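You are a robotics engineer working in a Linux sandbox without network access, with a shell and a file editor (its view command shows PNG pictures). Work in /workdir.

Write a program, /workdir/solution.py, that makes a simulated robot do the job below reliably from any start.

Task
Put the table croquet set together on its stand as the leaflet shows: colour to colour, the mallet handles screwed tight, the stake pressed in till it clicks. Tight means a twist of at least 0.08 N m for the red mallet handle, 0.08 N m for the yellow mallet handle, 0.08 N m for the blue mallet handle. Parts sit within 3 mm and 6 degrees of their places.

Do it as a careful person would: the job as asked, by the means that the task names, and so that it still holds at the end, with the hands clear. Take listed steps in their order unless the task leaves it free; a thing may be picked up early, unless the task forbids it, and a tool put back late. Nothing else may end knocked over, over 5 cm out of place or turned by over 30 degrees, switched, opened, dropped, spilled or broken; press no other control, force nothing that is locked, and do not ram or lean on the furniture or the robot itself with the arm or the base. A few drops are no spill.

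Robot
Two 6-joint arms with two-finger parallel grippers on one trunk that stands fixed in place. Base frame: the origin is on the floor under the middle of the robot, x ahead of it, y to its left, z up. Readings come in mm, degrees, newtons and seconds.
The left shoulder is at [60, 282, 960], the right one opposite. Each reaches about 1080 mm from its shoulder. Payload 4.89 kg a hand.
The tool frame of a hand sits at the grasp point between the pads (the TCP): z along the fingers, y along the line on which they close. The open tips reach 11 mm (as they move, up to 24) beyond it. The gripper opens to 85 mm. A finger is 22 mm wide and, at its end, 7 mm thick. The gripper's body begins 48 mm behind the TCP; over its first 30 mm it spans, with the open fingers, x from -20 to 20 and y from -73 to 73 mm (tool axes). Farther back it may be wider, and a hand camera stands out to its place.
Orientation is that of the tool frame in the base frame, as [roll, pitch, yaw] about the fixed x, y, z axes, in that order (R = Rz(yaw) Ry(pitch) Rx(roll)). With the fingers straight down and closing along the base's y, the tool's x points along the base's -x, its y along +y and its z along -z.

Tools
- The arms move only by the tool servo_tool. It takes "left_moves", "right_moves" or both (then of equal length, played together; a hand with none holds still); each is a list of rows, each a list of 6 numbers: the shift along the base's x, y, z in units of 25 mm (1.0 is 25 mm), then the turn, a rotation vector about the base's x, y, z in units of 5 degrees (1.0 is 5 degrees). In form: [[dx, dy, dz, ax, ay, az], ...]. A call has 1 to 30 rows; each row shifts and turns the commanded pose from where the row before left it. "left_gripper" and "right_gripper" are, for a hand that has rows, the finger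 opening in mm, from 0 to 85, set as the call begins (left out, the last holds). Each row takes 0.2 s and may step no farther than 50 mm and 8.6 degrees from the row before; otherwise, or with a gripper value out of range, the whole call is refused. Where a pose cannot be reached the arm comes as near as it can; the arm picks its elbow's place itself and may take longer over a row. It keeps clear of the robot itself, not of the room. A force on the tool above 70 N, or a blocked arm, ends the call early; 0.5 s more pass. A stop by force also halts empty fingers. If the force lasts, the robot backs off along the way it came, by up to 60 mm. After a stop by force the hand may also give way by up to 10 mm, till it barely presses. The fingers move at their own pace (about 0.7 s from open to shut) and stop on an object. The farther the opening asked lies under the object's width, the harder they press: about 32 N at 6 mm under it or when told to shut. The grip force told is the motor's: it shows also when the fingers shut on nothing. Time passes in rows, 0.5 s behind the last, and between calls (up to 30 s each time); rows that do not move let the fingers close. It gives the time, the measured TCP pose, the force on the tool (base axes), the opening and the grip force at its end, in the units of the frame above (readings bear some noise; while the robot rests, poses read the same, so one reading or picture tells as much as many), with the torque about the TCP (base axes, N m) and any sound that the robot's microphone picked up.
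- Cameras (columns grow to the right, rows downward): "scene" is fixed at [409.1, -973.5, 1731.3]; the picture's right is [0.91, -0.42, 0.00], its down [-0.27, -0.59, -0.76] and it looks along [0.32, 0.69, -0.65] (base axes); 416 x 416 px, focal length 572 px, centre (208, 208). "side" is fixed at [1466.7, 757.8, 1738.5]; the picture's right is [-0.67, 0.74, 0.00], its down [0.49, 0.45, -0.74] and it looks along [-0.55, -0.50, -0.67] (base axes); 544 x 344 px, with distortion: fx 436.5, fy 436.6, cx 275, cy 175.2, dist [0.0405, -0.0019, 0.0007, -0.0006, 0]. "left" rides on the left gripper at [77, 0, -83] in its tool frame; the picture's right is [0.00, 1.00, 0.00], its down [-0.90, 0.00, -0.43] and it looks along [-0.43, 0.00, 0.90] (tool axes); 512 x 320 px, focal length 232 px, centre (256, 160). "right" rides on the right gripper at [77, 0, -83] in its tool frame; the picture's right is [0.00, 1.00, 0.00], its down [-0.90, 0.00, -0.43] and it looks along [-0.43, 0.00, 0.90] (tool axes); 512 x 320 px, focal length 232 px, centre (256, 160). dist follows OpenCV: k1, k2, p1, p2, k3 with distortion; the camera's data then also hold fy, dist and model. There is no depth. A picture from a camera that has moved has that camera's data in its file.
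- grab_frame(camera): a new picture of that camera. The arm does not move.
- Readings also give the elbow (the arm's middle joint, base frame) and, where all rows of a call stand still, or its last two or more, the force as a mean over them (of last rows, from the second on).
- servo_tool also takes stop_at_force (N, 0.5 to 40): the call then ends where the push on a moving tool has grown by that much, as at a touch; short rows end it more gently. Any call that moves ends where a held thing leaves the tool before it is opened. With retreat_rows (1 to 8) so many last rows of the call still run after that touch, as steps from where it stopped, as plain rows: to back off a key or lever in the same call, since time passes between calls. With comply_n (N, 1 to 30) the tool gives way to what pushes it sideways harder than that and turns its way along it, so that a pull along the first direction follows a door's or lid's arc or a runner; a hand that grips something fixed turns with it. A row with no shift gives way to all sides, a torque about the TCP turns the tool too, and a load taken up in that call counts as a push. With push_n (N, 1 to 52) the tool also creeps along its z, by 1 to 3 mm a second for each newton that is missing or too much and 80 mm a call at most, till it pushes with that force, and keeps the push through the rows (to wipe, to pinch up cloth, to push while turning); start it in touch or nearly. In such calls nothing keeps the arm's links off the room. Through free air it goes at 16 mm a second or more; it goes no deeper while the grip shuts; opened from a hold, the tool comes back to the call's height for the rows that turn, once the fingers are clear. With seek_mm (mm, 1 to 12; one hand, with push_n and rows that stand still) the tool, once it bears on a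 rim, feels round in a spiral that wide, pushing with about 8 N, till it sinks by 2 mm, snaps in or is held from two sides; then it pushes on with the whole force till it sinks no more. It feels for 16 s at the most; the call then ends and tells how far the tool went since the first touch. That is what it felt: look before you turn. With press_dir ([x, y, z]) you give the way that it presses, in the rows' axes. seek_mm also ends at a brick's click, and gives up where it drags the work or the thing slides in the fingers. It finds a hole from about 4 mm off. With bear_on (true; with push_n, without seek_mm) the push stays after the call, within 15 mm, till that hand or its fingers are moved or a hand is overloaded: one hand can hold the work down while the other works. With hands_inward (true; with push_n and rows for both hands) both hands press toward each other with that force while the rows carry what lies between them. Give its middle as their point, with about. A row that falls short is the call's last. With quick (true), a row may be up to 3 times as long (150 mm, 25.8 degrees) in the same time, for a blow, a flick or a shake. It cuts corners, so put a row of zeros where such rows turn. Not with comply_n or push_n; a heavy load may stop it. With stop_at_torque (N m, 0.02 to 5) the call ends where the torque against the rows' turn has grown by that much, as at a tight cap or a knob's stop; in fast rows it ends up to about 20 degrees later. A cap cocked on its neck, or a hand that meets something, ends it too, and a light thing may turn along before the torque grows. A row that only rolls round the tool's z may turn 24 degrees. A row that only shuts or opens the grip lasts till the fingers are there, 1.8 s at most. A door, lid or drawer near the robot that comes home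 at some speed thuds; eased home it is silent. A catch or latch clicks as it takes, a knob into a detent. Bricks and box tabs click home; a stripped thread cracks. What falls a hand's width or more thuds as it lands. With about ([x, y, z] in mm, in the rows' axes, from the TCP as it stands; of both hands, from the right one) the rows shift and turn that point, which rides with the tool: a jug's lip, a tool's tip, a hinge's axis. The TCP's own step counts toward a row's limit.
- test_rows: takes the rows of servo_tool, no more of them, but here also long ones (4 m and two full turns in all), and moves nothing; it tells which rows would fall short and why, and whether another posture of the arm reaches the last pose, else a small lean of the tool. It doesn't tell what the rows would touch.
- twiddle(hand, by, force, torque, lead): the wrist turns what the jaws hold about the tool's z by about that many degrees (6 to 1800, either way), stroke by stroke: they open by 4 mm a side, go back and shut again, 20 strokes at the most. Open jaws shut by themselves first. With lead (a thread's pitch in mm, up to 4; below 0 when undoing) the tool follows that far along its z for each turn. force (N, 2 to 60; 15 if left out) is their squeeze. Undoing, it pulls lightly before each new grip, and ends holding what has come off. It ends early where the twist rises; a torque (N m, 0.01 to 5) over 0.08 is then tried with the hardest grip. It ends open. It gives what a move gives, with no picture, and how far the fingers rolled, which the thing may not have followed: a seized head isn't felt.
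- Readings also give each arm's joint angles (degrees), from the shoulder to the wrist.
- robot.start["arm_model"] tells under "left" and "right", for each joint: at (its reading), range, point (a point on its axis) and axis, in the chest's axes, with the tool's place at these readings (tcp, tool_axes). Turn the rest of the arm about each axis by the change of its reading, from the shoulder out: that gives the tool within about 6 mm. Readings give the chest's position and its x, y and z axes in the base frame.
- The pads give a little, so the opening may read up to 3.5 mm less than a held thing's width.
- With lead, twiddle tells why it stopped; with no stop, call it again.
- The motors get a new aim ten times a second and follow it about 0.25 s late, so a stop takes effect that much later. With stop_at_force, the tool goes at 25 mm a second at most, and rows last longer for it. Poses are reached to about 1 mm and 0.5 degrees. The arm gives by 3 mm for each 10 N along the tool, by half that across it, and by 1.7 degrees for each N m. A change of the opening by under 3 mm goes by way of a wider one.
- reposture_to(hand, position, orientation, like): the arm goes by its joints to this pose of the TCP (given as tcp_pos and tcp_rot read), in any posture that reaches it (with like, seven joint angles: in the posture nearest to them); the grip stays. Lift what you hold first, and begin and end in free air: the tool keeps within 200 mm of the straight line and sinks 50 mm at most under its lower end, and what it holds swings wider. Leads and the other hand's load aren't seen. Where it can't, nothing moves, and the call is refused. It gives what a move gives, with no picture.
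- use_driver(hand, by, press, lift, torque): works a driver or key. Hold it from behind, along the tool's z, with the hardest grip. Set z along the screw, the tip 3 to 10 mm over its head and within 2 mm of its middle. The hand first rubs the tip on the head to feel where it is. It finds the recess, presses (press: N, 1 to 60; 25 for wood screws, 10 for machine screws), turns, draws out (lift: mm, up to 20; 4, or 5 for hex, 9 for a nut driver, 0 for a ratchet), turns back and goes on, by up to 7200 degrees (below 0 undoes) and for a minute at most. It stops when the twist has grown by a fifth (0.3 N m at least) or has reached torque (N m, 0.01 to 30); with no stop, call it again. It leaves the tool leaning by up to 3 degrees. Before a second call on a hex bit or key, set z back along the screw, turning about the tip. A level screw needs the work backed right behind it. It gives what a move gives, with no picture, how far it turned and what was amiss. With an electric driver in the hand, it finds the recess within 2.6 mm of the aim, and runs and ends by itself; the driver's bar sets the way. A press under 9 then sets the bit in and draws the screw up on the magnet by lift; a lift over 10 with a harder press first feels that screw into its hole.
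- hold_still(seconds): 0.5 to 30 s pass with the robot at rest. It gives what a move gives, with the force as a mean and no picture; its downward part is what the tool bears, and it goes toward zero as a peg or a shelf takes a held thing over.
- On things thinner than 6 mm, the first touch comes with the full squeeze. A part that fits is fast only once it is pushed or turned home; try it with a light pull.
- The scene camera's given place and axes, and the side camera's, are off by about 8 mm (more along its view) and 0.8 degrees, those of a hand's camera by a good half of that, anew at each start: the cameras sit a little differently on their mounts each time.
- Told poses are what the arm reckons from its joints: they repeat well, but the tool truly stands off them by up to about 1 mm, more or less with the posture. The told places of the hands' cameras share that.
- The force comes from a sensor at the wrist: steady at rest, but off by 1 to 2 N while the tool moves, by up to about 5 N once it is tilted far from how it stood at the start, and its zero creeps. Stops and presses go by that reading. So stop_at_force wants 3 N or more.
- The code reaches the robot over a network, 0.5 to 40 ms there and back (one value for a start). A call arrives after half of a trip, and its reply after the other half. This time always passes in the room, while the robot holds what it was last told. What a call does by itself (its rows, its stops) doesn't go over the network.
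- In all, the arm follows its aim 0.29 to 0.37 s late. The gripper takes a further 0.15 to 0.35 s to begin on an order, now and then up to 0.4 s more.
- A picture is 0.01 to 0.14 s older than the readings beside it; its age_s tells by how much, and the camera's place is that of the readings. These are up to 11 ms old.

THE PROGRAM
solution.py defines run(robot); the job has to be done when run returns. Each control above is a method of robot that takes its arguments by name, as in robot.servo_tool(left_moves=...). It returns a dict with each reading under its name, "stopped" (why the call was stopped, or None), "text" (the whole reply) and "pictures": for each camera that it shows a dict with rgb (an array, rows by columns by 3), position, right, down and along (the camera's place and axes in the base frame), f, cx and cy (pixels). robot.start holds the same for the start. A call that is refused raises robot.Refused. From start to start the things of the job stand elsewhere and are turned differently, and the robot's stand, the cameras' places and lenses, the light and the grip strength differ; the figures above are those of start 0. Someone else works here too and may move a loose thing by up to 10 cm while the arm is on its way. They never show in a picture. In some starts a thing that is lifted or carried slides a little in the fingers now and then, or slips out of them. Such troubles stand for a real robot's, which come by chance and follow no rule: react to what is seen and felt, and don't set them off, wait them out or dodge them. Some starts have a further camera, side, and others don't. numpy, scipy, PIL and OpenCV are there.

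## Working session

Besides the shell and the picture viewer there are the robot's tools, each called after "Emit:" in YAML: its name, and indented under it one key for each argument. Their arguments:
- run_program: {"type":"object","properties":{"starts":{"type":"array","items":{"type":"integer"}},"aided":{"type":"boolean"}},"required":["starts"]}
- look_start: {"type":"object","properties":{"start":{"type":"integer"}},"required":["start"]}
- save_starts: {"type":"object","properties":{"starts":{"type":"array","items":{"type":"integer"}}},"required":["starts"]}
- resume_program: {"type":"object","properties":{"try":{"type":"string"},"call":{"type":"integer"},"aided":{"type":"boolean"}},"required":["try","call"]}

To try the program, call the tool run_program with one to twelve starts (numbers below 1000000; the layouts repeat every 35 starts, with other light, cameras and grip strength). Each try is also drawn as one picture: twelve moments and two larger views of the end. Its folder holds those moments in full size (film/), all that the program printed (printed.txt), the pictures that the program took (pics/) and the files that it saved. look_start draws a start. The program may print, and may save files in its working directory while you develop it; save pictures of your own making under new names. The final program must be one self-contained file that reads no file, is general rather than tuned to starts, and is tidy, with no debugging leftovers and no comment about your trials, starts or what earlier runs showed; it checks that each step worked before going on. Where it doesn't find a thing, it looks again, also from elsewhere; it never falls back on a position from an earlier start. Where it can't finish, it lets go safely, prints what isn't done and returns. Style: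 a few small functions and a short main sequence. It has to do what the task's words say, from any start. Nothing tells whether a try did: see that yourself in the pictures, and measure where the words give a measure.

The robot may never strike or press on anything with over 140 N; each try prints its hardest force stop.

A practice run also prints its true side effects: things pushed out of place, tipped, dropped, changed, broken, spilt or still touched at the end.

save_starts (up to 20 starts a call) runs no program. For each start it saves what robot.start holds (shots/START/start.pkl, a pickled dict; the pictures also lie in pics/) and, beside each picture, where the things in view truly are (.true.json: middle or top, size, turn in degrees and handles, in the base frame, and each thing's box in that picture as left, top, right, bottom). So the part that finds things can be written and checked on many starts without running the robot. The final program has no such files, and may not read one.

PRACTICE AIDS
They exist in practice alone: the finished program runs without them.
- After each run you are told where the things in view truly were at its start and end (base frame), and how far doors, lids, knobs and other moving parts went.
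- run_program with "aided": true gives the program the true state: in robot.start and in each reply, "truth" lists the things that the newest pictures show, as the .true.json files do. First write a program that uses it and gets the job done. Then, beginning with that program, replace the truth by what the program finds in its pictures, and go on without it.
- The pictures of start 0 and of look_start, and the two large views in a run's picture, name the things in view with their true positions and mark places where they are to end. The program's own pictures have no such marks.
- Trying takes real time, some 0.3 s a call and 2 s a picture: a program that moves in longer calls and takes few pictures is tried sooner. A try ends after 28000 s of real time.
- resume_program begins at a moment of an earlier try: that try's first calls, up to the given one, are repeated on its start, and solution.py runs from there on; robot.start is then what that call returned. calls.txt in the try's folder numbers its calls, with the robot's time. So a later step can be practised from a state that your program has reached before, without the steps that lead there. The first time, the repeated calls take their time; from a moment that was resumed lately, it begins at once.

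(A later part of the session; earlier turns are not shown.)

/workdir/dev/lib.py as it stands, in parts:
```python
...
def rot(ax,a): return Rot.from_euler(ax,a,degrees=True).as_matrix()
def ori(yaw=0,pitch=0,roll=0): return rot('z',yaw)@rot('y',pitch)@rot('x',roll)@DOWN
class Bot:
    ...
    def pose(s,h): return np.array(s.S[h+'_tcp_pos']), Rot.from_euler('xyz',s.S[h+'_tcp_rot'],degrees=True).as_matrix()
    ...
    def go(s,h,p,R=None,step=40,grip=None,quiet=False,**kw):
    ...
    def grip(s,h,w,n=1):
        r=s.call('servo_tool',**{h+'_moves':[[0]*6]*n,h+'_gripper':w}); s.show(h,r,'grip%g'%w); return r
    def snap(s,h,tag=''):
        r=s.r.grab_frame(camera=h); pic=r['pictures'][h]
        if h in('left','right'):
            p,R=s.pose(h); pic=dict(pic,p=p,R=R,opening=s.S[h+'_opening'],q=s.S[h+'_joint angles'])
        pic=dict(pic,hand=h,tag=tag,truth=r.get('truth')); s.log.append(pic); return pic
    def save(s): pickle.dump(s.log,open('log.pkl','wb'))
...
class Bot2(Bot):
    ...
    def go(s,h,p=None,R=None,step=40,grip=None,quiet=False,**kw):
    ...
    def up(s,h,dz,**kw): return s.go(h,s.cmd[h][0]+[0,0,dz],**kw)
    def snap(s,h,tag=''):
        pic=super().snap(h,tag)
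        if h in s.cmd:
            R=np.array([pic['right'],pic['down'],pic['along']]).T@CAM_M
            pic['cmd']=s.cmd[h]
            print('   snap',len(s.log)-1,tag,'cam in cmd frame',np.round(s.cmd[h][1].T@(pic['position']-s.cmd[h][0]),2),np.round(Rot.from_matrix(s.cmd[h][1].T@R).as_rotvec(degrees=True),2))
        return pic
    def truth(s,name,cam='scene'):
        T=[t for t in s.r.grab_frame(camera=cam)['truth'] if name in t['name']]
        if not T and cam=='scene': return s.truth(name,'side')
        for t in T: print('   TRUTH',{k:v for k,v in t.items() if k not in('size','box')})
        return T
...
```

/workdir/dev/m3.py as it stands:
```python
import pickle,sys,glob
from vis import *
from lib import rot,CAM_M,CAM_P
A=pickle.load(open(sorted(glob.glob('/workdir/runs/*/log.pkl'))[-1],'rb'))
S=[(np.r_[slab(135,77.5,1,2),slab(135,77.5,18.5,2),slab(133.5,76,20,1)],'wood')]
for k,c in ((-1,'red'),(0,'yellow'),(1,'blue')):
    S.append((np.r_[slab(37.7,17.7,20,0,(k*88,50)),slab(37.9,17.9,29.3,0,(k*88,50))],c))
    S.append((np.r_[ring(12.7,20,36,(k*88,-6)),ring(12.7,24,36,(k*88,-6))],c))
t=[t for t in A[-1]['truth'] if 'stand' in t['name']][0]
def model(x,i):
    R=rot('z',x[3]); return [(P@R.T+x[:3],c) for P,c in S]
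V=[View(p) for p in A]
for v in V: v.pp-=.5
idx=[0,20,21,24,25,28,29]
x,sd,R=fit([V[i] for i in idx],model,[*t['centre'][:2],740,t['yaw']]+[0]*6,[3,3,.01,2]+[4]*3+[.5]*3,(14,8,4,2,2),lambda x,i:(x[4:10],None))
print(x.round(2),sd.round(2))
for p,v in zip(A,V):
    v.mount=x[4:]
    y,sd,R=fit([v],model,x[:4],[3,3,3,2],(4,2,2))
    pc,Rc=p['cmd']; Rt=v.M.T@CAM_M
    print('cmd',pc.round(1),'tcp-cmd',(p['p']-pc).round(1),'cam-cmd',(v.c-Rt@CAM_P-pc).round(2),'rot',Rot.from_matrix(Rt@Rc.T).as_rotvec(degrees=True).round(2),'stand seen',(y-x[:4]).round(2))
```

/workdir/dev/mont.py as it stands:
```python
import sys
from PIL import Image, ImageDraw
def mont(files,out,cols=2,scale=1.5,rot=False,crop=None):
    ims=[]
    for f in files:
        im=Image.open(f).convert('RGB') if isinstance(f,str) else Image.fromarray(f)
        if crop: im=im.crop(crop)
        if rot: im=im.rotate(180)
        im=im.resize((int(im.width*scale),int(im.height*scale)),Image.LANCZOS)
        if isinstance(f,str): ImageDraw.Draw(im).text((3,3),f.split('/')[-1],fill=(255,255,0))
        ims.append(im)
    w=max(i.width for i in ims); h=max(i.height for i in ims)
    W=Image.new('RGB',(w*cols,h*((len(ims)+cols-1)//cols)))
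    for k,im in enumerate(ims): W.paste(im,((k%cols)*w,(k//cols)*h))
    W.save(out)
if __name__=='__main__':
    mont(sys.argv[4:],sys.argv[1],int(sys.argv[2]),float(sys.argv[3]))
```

Emit:
run_program:
  starts: [6]
  aided: true

```text
start 6: the program ran to its end; ended at 47 s after 66 calls; force stops 0; side effects: none; picture: runs/008_start6/film.png
truly, at the start (base frame, mm): croquet stand middle [697.0, -27.0, 758.0], turned -71.0 degrees; red mallet head middle [888.0, 133.0, 753.0], turned -46.0 degrees; red croquet ball middle [684.0, 169.0, 756.0], turned -159.0 degrees; yellow mallet head middle [864.0, 310.0, 761.0], turned 86.0 degrees; yellow croquet ball middle [703.0, 304.0, 764.0], turned -5.0 degrees; blue mallet head middle [681.0, 464.0, 758.0], turned -101.0 degrees; blue croquet ball middle [914.0, 349.0, 764.0], turned -109.0 degrees; wire hoop middle [679.0, -285.0, 782.0], turned -90.0 degrees; wire hoop middle [754.0, -285.0, 782.0], turned -90.0 degrees; wire hoop middle [678.0, -395.0, 782.0], turned -90.0 degrees; wire hoop middle [753.0, -395.0, 782.0], turned -90.0 degrees; red mallet handle middle [865.0, -370.0, 849.0], turned -90.0 degrees; yellow mallet handle middle [865.0, -250.0, 849.0], turned -90.0 degrees; blue mallet handle middle [865.0, -310.0, 849.0], turned -90.0 degrees; striped stake middle [865.0, -430.0, 803.0], turned -90.0 degrees; croquet parts board middle [775.0, -340.0, 751.0], turned -90.0 degrees
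truly, at the end (base frame, mm): croquet stand middle [697.0, -27.0, 758.0], turned -71.0 degrees; red mallet head middle [888.0, 133.0, 753.0], turned -46.0 degrees; red croquet ball middle [684.0, 169.0, 756.0], turned -159.0 degrees; yellow mallet head middle [864.0, 310.0, 761.0], turned 86.0 degrees; yellow croquet ball middle [703.0, 304.0, 764.0], turned -5.0 degrees; blue mallet head middle [681.0, 464.0, 758.0], turned -101.0 degrees; blue croquet ball middle [914.0, 349.0, 764.0], turned -109.0 degrees; wire hoop middle [679.0, -285.0, 782.0], turned -90.0 degrees; wire hoop middle [754.0, -285.0, 782.0], turned -90.0 degrees; wire hoop middle [678.0, -395.0, 782.0], turned -90.0 degrees; wire hoop middle [753.0, -395.0, 782.0], turned -90.0 degrees; red mallet handle middle [865.0, -370.0, 849.0], turned -90.0 degrees; yellow mallet handle middle [865.0, -250.0, 849.0], turned -90.0 degrees; blue mallet handle middle [865.0, -310.0, 849.0], turned -90.0 degrees; striped stake middle [865.0, -430.0, 803.0], turned -90.0 degrees; croquet parts board middle [775.0, -340.0, 751.0], turned -90.0 degrees
85 -> [719.8, -30.0, 859.8] F [0.1, 0.8, 0.1] M [-0.15, 0.0, 0.0] o 85.1 0.0 t 5.8 []
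   snap 0  cam in cmd frame [ 77.29  -0.39 -83.3 ] [ 0.02 -0.14  0.12]
   snap 1  cam in cmd frame [ 77.58  -0.28 -83.3 ] [ 0.02 -0.14  0.12]
   snap 2  cam in cmd frame [ 77.86  -0.18 -83.3 ] [ 0.02 -0.14  0.12]
   snap 3  cam in cmd frame [ 76.33  -0.95 -83.2 ] [ 0.03 -0.11  0.13]
   snap 4  cam in cmd frame [ 76.7   -0.81 -83.4 ] [ 0.03 -0.13  0.13]
   snap 5  cam in cmd frame [ 76.99  -0.71 -83.3 ] [ 0.03 -0.13  0.13]
   snap 6  cam in cmd frame [ 77.17  -0.64 -83.4 ] [ 0.03 -0.13  0.13]
   snap 7  cam in cmd frame [ 77.37  -0.89 -83.3 ] [ 0.03 -0.13  0.13]
   snap 8  cam in cmd frame [ 76.67  -0.72 -83.2 ] [ 0.02 -0.1   0.14]
   snap 9  cam in cmd frame [ 76.9   -1.06 -83.3 ] [ 0.02 -0.12  0.14]
   snap 10  cam in cmd frame [ 77.3  -0.7 -83.5] [ 0.02 -0.12  0.14]
   snap 11  cam in cmd frame [ 77.41  -0.99 -83.5 ] [ 0.01 -0.12  0.14]
   snap 12  cam in cmd frame [ 77.51  -1.27 -83.5 ] [ 0.01 -0.12  0.14]
   snap 13  cam in cmd frame [ 77.34  -0.8  -83.5 ] [ 0.01 -0.12  0.14]
   snap 14  cam in cmd frame [ 77.17  -0.33 -83.5 ] [ 0.01 -0.12  0.14]
   snap 15  cam in cmd frame [ 76.6   -0.53 -83.2 ] [ 0.02 -0.13  0.14]
   snap 16  cam in cmd frame [ 77.34  -0.8  -84.  ] [ 0.   -0.14  0.13]
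   snap 17  cam in cmd frame [ 77.11  -0.77 -83.6 ] [ 0.02 -0.09  0.13]
   snap 18  cam in cmd frame [ 76.88  -0.43 -83.6 ] [ 0.01 -0.13  0.14]
   snap 19  cam in cmd frame [ 76.8   -0.78 -83.5 ] [-0.   -0.13  0.11]
   snap 20  cam in cmd frame [ 77.4   -0.16 -84.  ] [0.19 0.14 0.1 ]
   snap 21  cam in cmd frame [ 77.25   0.12 -84.1 ] [0.2  0.13 0.23]
   snap 22  cam in cmd frame [ 77.31  -0.18 -83.8 ] [0.18 0.13 0.24]
   snap 23  cam in cmd frame [ 7.707e+01 -2.000e-02 -8.430e+01] [0.18 0.13 0.23]
   snap 24  cam in cmd frame [ 76.22  -0.22 -84.  ] [ 0.06 -0.    0.03]
   snap 25  cam in cmd frame [ 76.23  -0.44 -84.1 ] [ 0.05  0.   -0.1 ]
   snap 26  cam in cmd frame [ 76.22  -0.22 -84.1 ] [ 0.03 -0.01 -0.1 ]
   snap 27  cam in cmd frame [ 76.18  -0.36 -84.3 ] [ 0.03  0.01 -0.1 ]
   snap 28  cam in cmd frame [ 76.73  -0.59 -83.5 ] [-0.08 -0.03  0.12]
   snap 29  cam in cmd frame [ 76.79  -0.46 -83.5 ] [-0.07 -0.03  0.25]
   snap 30  cam in cmd frame [ 76.85  -0.34 -84.5 ] [-0.08 -0.03  0.22]
   snap 31  cam in cmd frame [ 76.94  -0.3  -83.4 ] [-0.06 -0.02  0.22]
   TRUTH {'name': 'croquet stand', 'centre': [697.0, -27.0, 758.0], 'yaw': -71.0, 'tilt': 0, 'foot_top_z': [740.0, 776.0]}
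```

```bash
cd /workdir/dev; python3 m3.py
```

```text
[ 6.9698e+02 -2.8110e+01  7.4000e+02 -7.1480e+01 -9.6000e-01 -4.6000e+00
  6.7000e-01 -3.0000e-02 -3.0000e-02  1.4000e-01] [0.03 0.21 0.01 0.47 0.66 0.14 0.05 0.04 0.2  0.42]
cmd [720. -30. 860.] tcp-cmd [-0.2  0.  -0.2] cam-cmd [-0.36 -0.74  0.18] rot [ 0.03 -0.14 -0.12] stand seen [-0.28  0.06  0.02  0.01]
cmd [720.3 -30.  860. ] tcp-cmd [-0.5  0.  -0.2] cam-cmd [-0.66 -0.74  0.18] rot [ 0.03 -0.14 -0.12] stand seen [-0.28  0.07  0.01  0.02]
cmd [720.6 -30.  860. ] tcp-cmd [-0.8  0.  -0.2] cam-cmd [-0.96 -0.75  0.18] rot [ 0.03 -0.14 -0.12] stand seen [-0.3   0.07 -0.01  0.03]
cmd [720.9 -30.  860. ] tcp-cmd [ 0.4  0.  -0.3] cam-cmd [ 0.71 -0.98  0.05] rot [ 0.01 -0.11 -0.13] stand seen [0.26 0.01 0.02 0.02]
cmd [721.2 -30.  860. ] tcp-cmd [ 0.1  0.  -0.1] cam-cmd [ 0.34 -0.97  0.27] rot [ 0.02 -0.13 -0.13] stand seen [0.16 0.02 0.06 0.01]
cmd [721.5 -30.  860. ] tcp-cmd [-0.2  0.  -0.1] cam-cmd [ 0.04 -0.97  0.17] rot [ 0.02 -0.13 -0.13] stand seen [0.2  0.02 0.04 0.01]
cmd [721.8 -30.  860. ] tcp-cmd [-0.5  0.  -0.1] cam-cmd [-0.16 -0.97  0.27] rot [ 0.02 -0.13 -0.13] stand seen [0.27 0.01 0.05 0.02]
cmd [721.8 -29.7 860. ] tcp-cmd [-0.5 -0.3 -0.1] cam-cmd [-0.26 -1.27  0.17] rot [ 0.02 -0.13 -0.13] stand seen [0.19 0.01 0.   0.01]
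cmd [721.8 -29.4 860. ] tcp-cmd [ 0.1  0.  -0.2] cam-cmd [ 0.3  -0.88  0.04] rot [ 0.02 -0.1  -0.14] stand seen [-0.06  0.05  0.01 -0.  ]
cmd [721.8 -29.1 860. ] tcp-cmd [ 0.1 -0.3 -0.1] cam-cmd [ 0.22 -1.27  0.16] rot [ 0.02 -0.12 -0.14] stand seen [-0.13 -0.04 -0.02  0.01]
cmd [721.8 -28.8 860. ] tcp-cmd [-0.5  0.3 -0.2] cam-cmd [-0.28 -1.07  0.36] rot [ 0.02 -0.12 -0.14] stand seen [-0.06 -0.26  0.2   0.  ]
cmd [721.8 -28.5 860. ] tcp-cmd [-0.5 -0.  -0.2] cam-cmd [-0.28 -1.36  0.36] rot [ 0.03 -0.12 -0.14] stand seen [-0.06 -0.27  0.17 -0.  ]
cmd [721.8 -28.2 860. ] tcp-cmd [-0.5 -0.3 -0.2] cam-cmd [-0.28 -1.66  0.36] rot [ 0.03 -0.12 -0.14] stand seen [-0.06 -0.27  0.22  0.02]
cmd [721.8 -28.7 860. ] tcp-cmd [-0.5  0.2 -0.2] cam-cmd [-0.28 -1.16  0.36] rot [ 0.03 -0.12 -0.14] stand seen [-0.06 -0.27  0.2   0.01]
cmd [721.8 -29.2 860. ] tcp-cmd [-0.5  0.7 -0.2] cam-cmd [-0.28 -0.66  0.36] rot [ 0.03 -0.12 -0.14] stand seen [-0.05 -0.27  0.22  0.01]
cmd [721.8 -29.7 860. ] tcp-cmd [ 0.3  0.2 -0.3] cam-cmd [ 0.33 -0.67  0.07] rot [ 0.02 -0.13 -0.14] stand seen [-0.03  0.   -0.12  0.01]
cmd [721.8 -29.7 856. ] tcp-cmd [-0.4 -0.1  0.5] cam-cmd [-0.25 -1.14  0.89] rot [ 0.04 -0.14 -0.13] stand seen [ 0.03  0.06 -0.08  0.  ]
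cmd [721.8 -29.7 852. ] tcp-cmd [-0.2  0.2  0.2] cam-cmd [-0.12 -1.08  0.42] rot [ 0.01 -0.09 -0.13] stand seen [-0.16 -0.17 -0.2   0.01]
cmd [721.8 -29.7 848. ] tcp-cmd [-0.1  0.1  0. ] cam-cmd [ 0.04 -0.66  0.48] rot [ 0.04 -0.13 -0.14] stand seen [-0.1   0.24 -0.03  0.02]
cmd [721.8 -29.7 844. ] tcp-cmd [0.1 0.1 0.2] cam-cmd [ 0.21 -0.91  0.37] rot [ 0.04 -0.12 -0.11] stand seen [-0.04 -0.07 -0.2   0.02]
cmd [721.8 -29.7 844. ] tcp-cmd [0.2 0.2 0.3] cam-cmd [ 0.76 -0.99  0.52] rot [-0.1  -0.21 -0.1 ] stand seen [ 0.1  -0.13  0.14 -0.08]
cmd [721.8 -29.7 844. ] tcp-cmd [0.1 0.3 0.4] cam-cmd [ 0.63 -0.85  0.63] rot [-0.09 -0.22 -0.23] stand seen [ 0.02 -0.09  0.11 -0.05]
cmd [721.8 -29.7 841. ] tcp-cmd [-0.1  0.6  0.3] cam-cmd [ 0.93 -0.85  0.33] rot [-0.1  -0.2  -0.24] stand seen [ 0.24 -0.05 -0.12 -0.06]
cmd [721.8 -29.7 844. ] tcp-cmd [0.2 0.6 0.3] cam-cmd [ 0.71 -0.65  0.83] rot [-0.09 -0.2  -0.23] stand seen [-0.04  0.08  0.23 -0.06]
cmd [721.8 -29.7 844. ] tcp-cmd [-0.3  0.2  0.3] cam-cmd [-0.16 -0.42  0.7 ] rot [-0.03  0.05 -0.03] stand seen [ 0.04 -0.01 -0.02  0.09]
cmd [721.8 -29.7 844. ] tcp-cmd [-0.3  0.2  0.3] cam-cmd [-0.19 -0.42  0.8 ] rot [-0.02  0.04  0.1 ] stand seen [0.01 0.01 0.08 0.11]
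cmd [721.8 -29.7 841. ] tcp-cmd [-0.4  0.1  0.5] cam-cmd [ 0.04 -0.32  0.82] rot [-0.02  0.02  0.1 ] stand seen [0.2  0.   0.16 0.12]
cmd [721.8 -29.7 844. ] tcp-cmd [-0.3  0.2  0.5] cam-cmd [-0.07 -0.39  0.99] rot [-0.01  0.03  0.1 ] stand seen [ 0.18 -0.04  0.14  0.08]
cmd [721.8 -29.7 844. ] tcp-cmd [-0.3  0.2 -0.3] cam-cmd [ 0.04 -0.66  0.24] rot [ 0.09 -0.   -0.12] stand seen [ 0.12  0.08  0.02 -0.04]
cmd [721.8 -29.7 844. ] tcp-cmd [-0.3  0.2 -0.3] cam-cmd [ 0.   -0.74  0.23] rot [ 0.07 -0.   -0.25] stand seen [ 0.05  0.03  0.04 -0.02]
cmd [721.8 -29.7 841. ] tcp-cmd [-0.4  0.3  0.8] cam-cmd [-0.11 -0.59  1.25] rot [ 0.08 -0.01 -0.22] stand seen [-0.03  0.18  0.03 -0.01]
cmd [721.8 -29.7 844. ] tcp-cmd [-0.6  0.4 -0.3] cam-cmd [-0.21 -0.62  0.13] rot [ 0.06 -0.   -0.22] stand seen [-0.16  0.08 -0.22 -0.  ]
```

```bash
cd /workdir; grep -n " 50.5 s" runs/007_start6/calls.txt; cat > solution.py <<'E'
import sys; sys.path.insert(0,'/workdir/dev')
from lib import *
def run(robot):
    b=Bot2(robot)
    h='right'
    c=np.array([865,-370,849.])
    b.go(h,[*c[:2],990],ori(0),grip=36)
    b.go(h,[*c[:2],935],stop_at_force=6); b.grip(h,0); b.up(h,80)
    b.go(h,[700,-200,1015]); b.go(h,[640,60,1050])
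    b.go('left',[660,260,900],ori(-90,-65),grip=85); b.go('left',[640,110,900]); b.snap('left','tip')
    b.go('left',[640,150,1010]); b.snap('left','grip')
    b.go('left',[716,260,900]);  b.go('left',[716,170,850],ori(-90,-50))
    c=np.array([715.7,72.4])
    b.go(h,[*c,1015]); b.go(h,[*c,979]); b.snap(h,'over'); b.snap('left','over')
    b.go(h,[*c,950],step=1,stop_at_force=4); b.snap(h,'touch'); b.snap('left','touch'); b.truth('red mallet h')
    b.go('left',[650,300,1000],ori(0))
    b.save()
E
```

```text
45:45 50.5 s servo_tool
46:46 50.5 s grab_frame
```

Emit:
resume_program:
  try: "007_start6"
  call: 45
  aided: true

```text
start 6: the program ran to its end; ended at 82 s after 22 calls; force stops 0; side effects: none; picture: runs/009_start6/film.png
truly, at the start (base frame, mm): croquet stand middle [697.0, -27.0, 758.0], turned -71.0 degrees; red mallet head middle [888.0, 133.0, 753.0], turned -46.0 degrees; red croquet ball middle [684.0, 169.0, 756.0], turned -159.0 degrees; yellow mallet head middle [864.0, 310.0, 761.0], turned 86.0 degrees; yellow croquet ball middle [703.0, 304.0, 764.0], turned -5.0 degrees; blue mallet head middle [681.0, 464.0, 758.0], turned -101.0 degrees; blue croquet ball middle [914.0, 349.0, 764.0], turned -109.0 degrees; wire hoop middle [679.0, -285.0, 782.0], turned -90.0 degrees; wire hoop middle [754.0, -285.0, 782.0], turned -90.0 degrees; wire hoop middle [678.0, -395.0, 782.0], turned -90.0 degrees; wire hoop middle [753.0, -395.0, 782.0], turned -90.0 degrees; red mallet handle middle [865.0, -370.0, 849.0], turned -90.0 degrees; yellow mallet handle middle [865.0, -250.0, 849.0], turned -90.0 degrees; blue mallet handle middle [865.0, -310.0, 849.0], turned -90.0 degrees; striped stake middle [865.0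, -430.0, 803.0], turned -90.0 degrees; croquet parts board middle [775.0, -340.0, 751.0], turned -90.0 degrees
truly, at the end (base frame, mm): croquet stand middle [697.0, -27.0, 758.0], turned -71.0 degrees; red mallet head middle [716.0, 73.0, 773.0], turned -71.0 degrees; red croquet ball middle [684.0, 169.0, 756.0], turned -159.0 degrees; yellow mallet head middle [744.0, -9.0, 777.0], turned -73.0 degrees; yellow croquet ball middle [703.0, 304.0, 764.0], turned -5.0 degrees; blue mallet head middle [681.0, 464.0, 758.0], turned -101.0 degrees; blue croquet ball middle [914.0, 349.0, 764.0], turned -109.0 degrees; wire hoop middle [679.0, -285.0, 782.0], turned -90.0 degrees; wire hoop middle [754.0, -285.0, 782.0], turned -90.0 degrees; wire hoop middle [678.0, -395.0, 782.0], turned -90.0 degrees; wire hoop middle [753.0, -395.0, 782.0], turned -90.0 degrees; red mallet handle middle [613.0, 150.0, 759.0], turned -174.0 degrees; yellow mallet handle middle [865.0, -250.0, 849.0], turned -90.0 degrees; blue mallet handle middle [865.0, -310.0, 849.0], turned -90.0 degrees; striped stake middle [865.0, -430.0, 803.0], turned -90.0 degrees; croquet parts board middle [775.0, 320.0, 746.0], turned -90.0 degrees
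0.08, 0.05, -0.01] o 36.3 0.0 t 52.9 []
r [ 865. -370.  935.] -> [864.6, -370.4, 934.5] F [0.3, 0.7, 0.6] M [-0.11, 0.05, 0.0] o 36.3 0.1 t 55.7 []
r grip0 -> [864.6, -370.5, 934.6] F [0.4, 0.8, 0.7] M [-0.13, 0.06, 0.02] o 15.9 36.4 t 56.9 []
r [ 865. -370. 1015.] -> [865.1, -370.1, 1014.3] F [0.5, -0.4, -0.7] M [0.04, 0.05, -0.02] o 15.9 37.1 t 57.9 []
r [ 700. -200. 1015.] -> [700.0, -200.5, 1013.9] F [0.2, 0.1, -0.3] M [-0.04, 0.03, -0.01] o 15.9 36.9 t 59.6 []
r [ 640.   60. 1050.] -> [639.8, 59.6, 1049.3] F [0.5, 0.0, -0.5] M [-0.01, 0.05, 0.0] o 0.0 17.2 t 61.7 []
l [660. 260. 900.] -> [603.4, 346.5, 995.9] F [-0.8, -0.5, -0.5] M [0.06, -0.11, 0.02] o 78.1 0.0 t 62.6 ['stopped in row 3 (right hand): the held thing left the tool; the commanded pose is now the measured one']
l [640. 110. 900.] -> [633.4, 153.3, 917.2] F [-0.3, 0.0, -0.5] M [0.02, -0.04, 0.01] o 85.1 0.0 t 64.6 ['left hand out of reach, approached as far as the arm can: row 6 (row 6: the arm would meet the other arm; short by 11.0 mm and 0.0 degrees)']
   snap 0 tip cam in cmd frame [ 77.04   0.12 -82.82] [-0.02 -0.06 -0.01]
l [ 640.  150. 1010.] -> [638.3, 154.2, 999.1] F [0.8, 10.7, -25.5] M [0.68, -0.05, -0.01] o 82.9 0.0 t 65.8 []
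   snap 1 grip cam in cmd frame [ 78.73   2.44 -73.04] [-1.21  0.43 -0.08]
l [716. 260. 900.] -> [716.1, 260.4, 899.5] F [-0.5, -0.6, -0.8] M [0.09, -0.08, 0.01] o 85.1 0.2 t 67.6 []
l [716. 170. 850.] -> [716.5, 170.3, 850.4] F [0.2, -1.7, -1.7] M [0.02, -0.04, 0.02] o 85.1 0.2 t 70.6 []
r [ 715.7   72.4 1015. ] -> [714.9, 71.7, 1015.0] F [0.6, 0.1, -0.3] M [0.0, 0.08, -0.02] o 0.0 27.2 t 71.8 []
r [715.7  72.4 979. ] -> [714.7, 71.8, 978.8] F [0.2, -0.1, -0.1] M [0.01, 0.02, 0.01] o 0.0 27.4 t 72.6 []
   snap 2 over cam in cmd frame [ 77.2  -1.6 -83.3] [-0.1   0.    0.02]
   snap 3 over cam in cmd frame [ 76.67   0.1  -83.44] [ 0.04  0.08 -0.04]
r [715.7  72.4 950. ] -> [715.0, 72.0, 949.7] F [0.0, 0.3, 0.0] M [-0.06, -0.01, 0.0] o 0.0 27.6 t 79.0 []
   snap 4 touch cam in cmd frame [ 76.9  -1.3 -83.3] [-0.09  0.01 -0.01]
   snap 5 touch cam in cmd frame [ 76.67   0.1  -83.44] [ 0.04  0.08 -0.04]
   TRUTH {'name': 'red mallet head', 'centre': [716.0, 73.0, 773.0], 'yaw': -71.0, 'tilt': 0, 'foot_top_z': [760.0, 786.0]}
   TRUTH {'name': 'red mallet handle', 'centre': [613.0, 150.0, 759.0], 'yaw': -174.0, 'tilt': 97, 'foot_top_z': [736.0, 781.0]}
l [ 650.  300. 1000.] -> [649.3, 299.9, 999.8] F [-0.1, -0.9, -0.5] M [0.13, -0.03, 0.0] o 85.1 0.0 t 82.4 []
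```

```bash
cd /workdir; tail -2 runs/009*/calls.txt; python3 -c "
import pickle,sys,glob; sys.path.insert(0,'dev')
from mont import *
L=pickle.load(open(sorted(glob.glob('runs/*/log.pkl'))[-1],'rb'))
mont([L[i]['rgb'][::-1,::-1][40:320,136:376].copy() for i in (0,1,3,5)],'v/a.png',4,1.9)
"
```

```text
66 79.1 s grab_frame
67 82.4 s servo_tool
```

View /workdir/v/a.png

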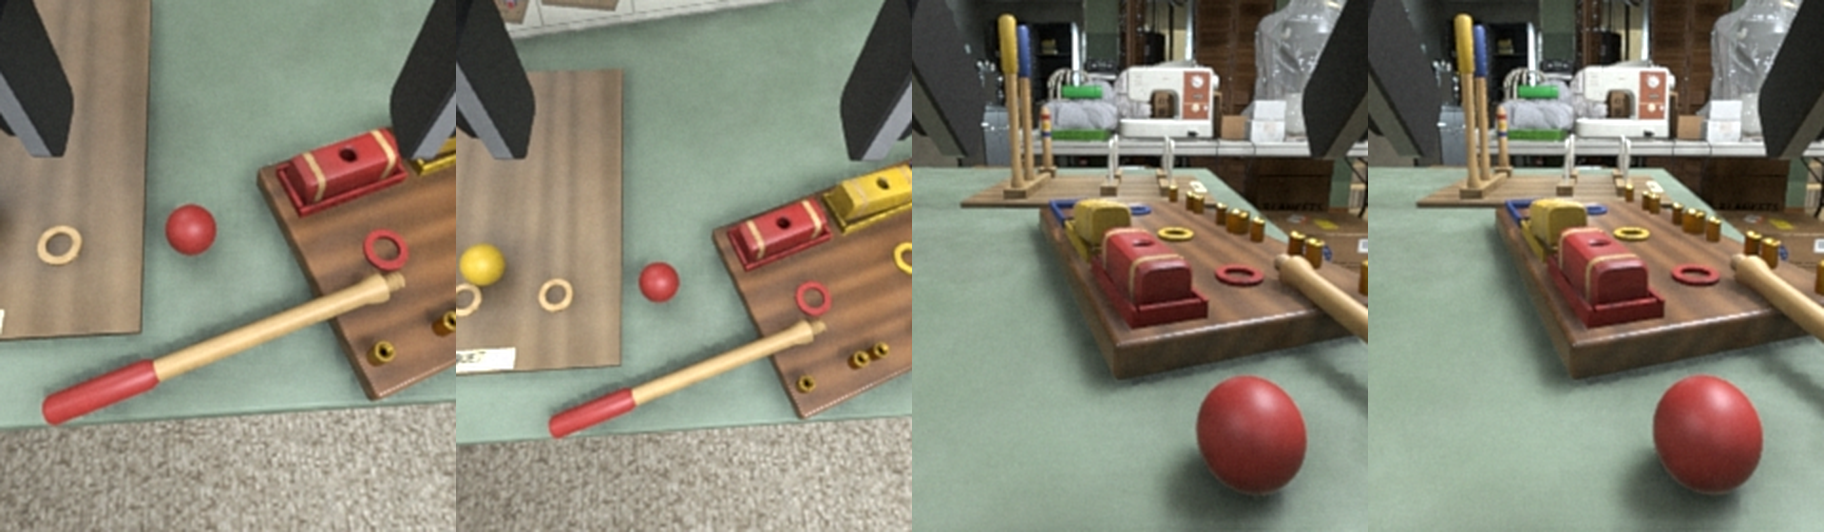

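```bash
cd /workdir; cat > solution.py <<'E'
import sys; sys.path.insert(0,'/workdir/dev')
from lib import *
def run(robot):
    b=Bot2(robot)
    def stand():
        t=b.truth('stand')[0]; c=np.array(t['centre']); Rs=rot('z',t['yaw']-.3)
        return (lambda u,v,z: np.array([*(c+Rs@[u,v,0])[:2],z])), t['yaw']-.3
    def exact(h,p,R=None):
        b.go(h,p,R,quiet=True)
        for k in range(3):
            e=np.array(p)-b.pose(h)[0]
            if np.linalg.norm(e)<.6: break
            b.go(h,b.cmd[h][0]+e,quiet=True)
    wrap=lambda a:(a+90)%180-90
    h='left'
    for k,col in ((0,'yellow'),(-1,'red')):
        for i in range(2):
            t=b.truth(col+' mallet head')[0]; c=np.array(t['centre'])
            b.go(h,c+[0,0,60],ori(wrap(t['yaw'])),grip=45,quiet=True); b.grip(h,45,8)
        exact(h,c+[0,0,18]); b.grip(h,0); b.up(h,80,quiet=True)
        L,yaw=stand()
        b.go(h,L(88*k,50,850),ori(wrap(yaw)),quiet=True); b.grip(h,0,8); L,yaw=stand()
        exact(h,L(88*k,50,805),ori(wrap(yaw)))
        b.up(h,-20,step=2,stop_at_force=5); b.grip(h,36); b.up(h,80,quiet=True); b.truth(col+' mallet head')
    b.go(h,[600,400,1000],ori(0))
    h='right'
    for i in range(2):
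        t=b.truth('yellow mallet handle')[0]; c=np.array(t['centre'])
        b.go(h,[*c[:2],990],ori(0),grip=36); b.grip(h,36,8)
    exact(h,[*c[:2],935]); b.grip(h,0); b.up(h,80)
    L,yaw=stand()
    b.go(h,L(0,50,1015),ori(0))
    t=b.truth('yellow mallet head')[0]; c=np.array(t['centre'])
    exact(h,[*c[:2],979]); b.snap(h,'over hole')
    b.go(h,[*c[:2],950],step=1,stop_at_force=4); b.snap(h,'touch'); b.truth('yellow mallet handle')
    b.save()
E
```

```text
(no output)
```

Emit:
run_program:
  starts: [41]
  aided: true

```text
start 41: the program ran to its end; ended at 81 s after 64 calls; force stops 0; side effects: cq handle yellow is still touched; picture: runs/010_start41/film.png
truly, at the start (base frame, mm): croquet stand middle [697.0, -27.0, 758.0], turned -71.0 degrees; red mallet head middle [888.0, 134.0, 753.0], turned -46.0 degrees; red croquet ball middle [684.0, 170.0, 756.0], turned -159.0 degrees; yellow mallet head middle [864.0, 310.0, 761.0], turned 86.0 degrees; yellow croquet ball middle [703.0, 304.0, 764.0], turned -5.0 degrees; blue mallet head middle [681.0, 464.0, 758.0], turned -101.0 degrees; blue croquet ball middle [914.0, 349.0, 764.0], turned -109.0 degrees; wire hoop middle [679.0, -285.0, 782.0], turned -90.0 degrees; wire hoop middle [754.0, -285.0, 782.0], turned -90.0 degrees; wire hoop middle [679.0, -395.0, 782.0], turned -90.0 degrees; wire hoop middle [754.0, -395.0, 782.0], turned -90.0 degrees; red mallet handle middle [865.0, -370.0, 849.0], turned -90.0 degrees; yellow mallet handle middle [865.0, -250.0, 849.0], turned -90.0 degrees; blue mallet handle middle [865.0, -310.0, 849.0], turned -90.0 degrees; striped stake middle [865.0, -430.0, 803.0], turned -90.0 degrees; croquet parts board middle [775.0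, 320.0, 746.0], turned -90.0 degrees
truly, at the end (base frame, mm): croquet stand middle [697.0, -27.0, 758.0], turned -71.0 degrees; red mallet head middle [889.0, 133.0, 753.0], turned -46.0 degrees; red croquet ball middle [684.0, 170.0, 756.0], turned -159.0 degrees; yellow mallet head middle [744.0, -10.0, 773.0], turned -71.0 degrees; yellow croquet ball middle [703.0, 304.0, 764.0], turned -5.0 degrees; blue mallet head middle [681.0, 464.0, 758.0], turned -101.0 degrees; blue croquet ball middle [914.0, 349.0, 764.0], turned -109.0 degrees; wire hoop middle [679.0, -285.0, 782.0], turned -90.0 degrees; wire hoop middle [754.0, -285.0, 782.0], turned -90.0 degrees; wire hoop middle [679.0, -395.0, 782.0], turned -90.0 degrees; wire hoop middle [754.0, -395.0, 782.0], turned -90.0 degrees; red mallet handle middle [865.0, -370.0, 849.0], turned -90.0 degrees; yellow mallet handle middle [744.0, -10.0, 884.0], turned -90.0 degrees; blue mallet handle middle [865.0, -310.0, 849.0], turned -90.0 degrees; striped stake middle [865.0, -430.0, 803.0], turned -90.0 degrees; croquet parts board middle [775.0, 320.0, 746.0], turned -90.0 degrees
: 0, 'foot_top_z': [740.0, 776.0]}
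l grip0 -> [851.8, 119.7, 850.1] F [-0.5, -0.2, 0.1] M [0.0, -0.08, 0.01] o 0.0 31.3 t 45.1 []
   TRUTH {'name': 'croquet stand', 'centre': [697.0, -27.0, 758.0], 'yaw': -71.0, 'tilt': 0, 'foot_top_z': [740.0, 776.0]}
l [714.5  71.3 785.4] -> [716.3, 71.6, 785.2] F [-0.1, 0.4, 0.5] M [-0.07, -0.02, 0.02] o 0.0 31.3 t 50.1 []
l grip36 -> [716.5, 71.5, 785.9] F [0.0, -0.1, 2.9] M [-0.04, 0.03, -0.02] o 37.5 0.1 t 55.8 []
   TRUTH {'name': 'red mallet head', 'centre': [889.0, 133.0, 753.0], 'yaw': -46.0, 'tilt': 0, 'foot_top_z': [740.0, 766.0]}
l [ 600.  400. 1000.] -> [601.8, 400.5, 999.7] F [-0.4, 0.0, -0.4] M [0.0, -0.07, 0.03] o 36.0 0.0 t 59.5 []
   TRUTH {'name': 'yellow mallet handle', 'centre': [865.0, -250.0, 849.0], 'yaw': -90.0, 'tilt': 0, 'foot_top_z': [748.0, 950.0]}
r [ 865. -250.  990.] -> [864.6, -249.5, 990.7] F [-0.4, -0.3, 0.1] M [0.04, -0.05, 0.0] o 36.9 0.1 t 62.2 []
r grip36 -> [864.4, -249.6, 990.4] F [-0.3, -0.2, -0.1] M [0.02, -0.06, 0.01] o 36.9 0.0 t 64.5 []
   TRUTH {'name': 'yellow mallet handle', 'centre': [865.0, -250.0, 849.0], 'yaw': -90.0, 'tilt': 0, 'foot_top_z': [748.0, 950.0]}
r [ 865. -250.  990.] -> [864.4, -249.6, 990.4] F [-0.5, -0.1, 0.0] M [0.03, -0.08, 0.01] o 36.9 0.0 t 65.3 []
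r grip36 -> [864.4, -249.6, 990.4] F [-0.4, -0.2, 0.0] M [0.01, -0.06, 0.02] o 36.9 0.1 t 67.6 []
r grip0 -> [865.4, -249.9, 934.5] F [-0.9, -0.4, -0.2] M [0.06, -0.11, 0.0] o 16.1 38.7 t 73.1 []
r [ 865.8 -249.9 1014. ] -> [865.8, -249.9, 1014.3] F [-0.4, 0.1, -0.1] M [-0.02, -0.06, 0.0] o 16.1 39.0 t 74.2 []
   TRUTH {'name': 'croquet stand', 'centre': [697.0, -27.0, 758.0], 'yaw': -71.0, 'tilt': 0, 'foot_top_z': [740.0, 776.0]}
r [ 744.4  -11.  1015. ] -> [744.4, -10.8, 1015.3] F [-0.5, -0.7, -0.2] M [0.11, -0.09, 0.0] o 16.1 38.9 t 76.2 []
   TRUTH {'name': 'yellow mallet head', 'centre': [744.0, -10.0, 773.0], 'yaw': -71.0, 'tilt': 0, 'foot_top_z': [760.0, 786.0]}
   snap 0 over hole cam in cmd frame [ 77.3  -0.2 -84. ] [ 0.09  0.06 -0.  ]
r [744. -10. 950.] -> [744.0, -9.8, 968.8] F [-0.3, -0.4, 0.7] M [0.03, -0.08, 0.01] o 16.1 39.0 t 80.6 ["stopped in row 15 (right hand): the force on the tool changed by as much as was asked; the commanded pose now lies on the row's line, as far along as the tool got"]
   snap 1 touch cam in cmd frame [ 77.65  -0.55 -83.56] [ 0.  0. -0.]
   TRUTH {'name': 'yellow mallet handle', 'centre': [744.0, -10.0, 884.0], 'yaw': -90.0, 'tilt': 0, 'foot_top_z': [783.0, 985.0]}
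```

```bash
cd /workdir; tail -2 runs/010*/calls.txt; grep "head'" runs/010*/printed.txt | cut -c1-150
```

```text
63 80.6 s grab_frame
64 80.6 s grab_frame
   TRUTH {'name': 'yellow mallet head', 'centre': [864.0, 310.0, 761.0], 'yaw': 86.0, 'tilt': 0, 'foot_top_z': [748.0, 774.0]}
   TRUTH {'name': 'yellow mallet head', 'centre': [864.0, 310.0, 761.0], 'yaw': 86.0, 'tilt': 0, 'foot_top_z': [748.0, 774.0]}
   TRUTH {'name': 'yellow mallet head', 'centre': [744.0, -10.0, 773.0], 'yaw': -71.0, 'tilt': 0, 'foot_top_z': [760.0, 786.0]}
   TRUTH {'name': 'red mallet head', 'centre': [888.0, 134.0, 753.0], 'yaw': -46.0, 'tilt': 0, 'foot_top_z': [740.0, 766.0]}
   TRUTH {'name': 'red mallet head', 'centre': [888.0, 134.0, 753.0], 'yaw': -46.0, 'tilt': 0, 'foot_top_z': [740.0, 766.0]}
   TRUTH {'name': 'red mallet head', 'centre': [889.0, 133.0, 753.0], 'yaw': -46.0, 'tilt': 0, 'foot_top_z': [740.0, 766.0]}
   TRUTH {'name': 'yellow mallet head', 'centre': [744.0, -10.0, 773.0], 'yaw': -71.0, 'tilt': 0, 'foot_top_z': [760.0, 786.0]}
```

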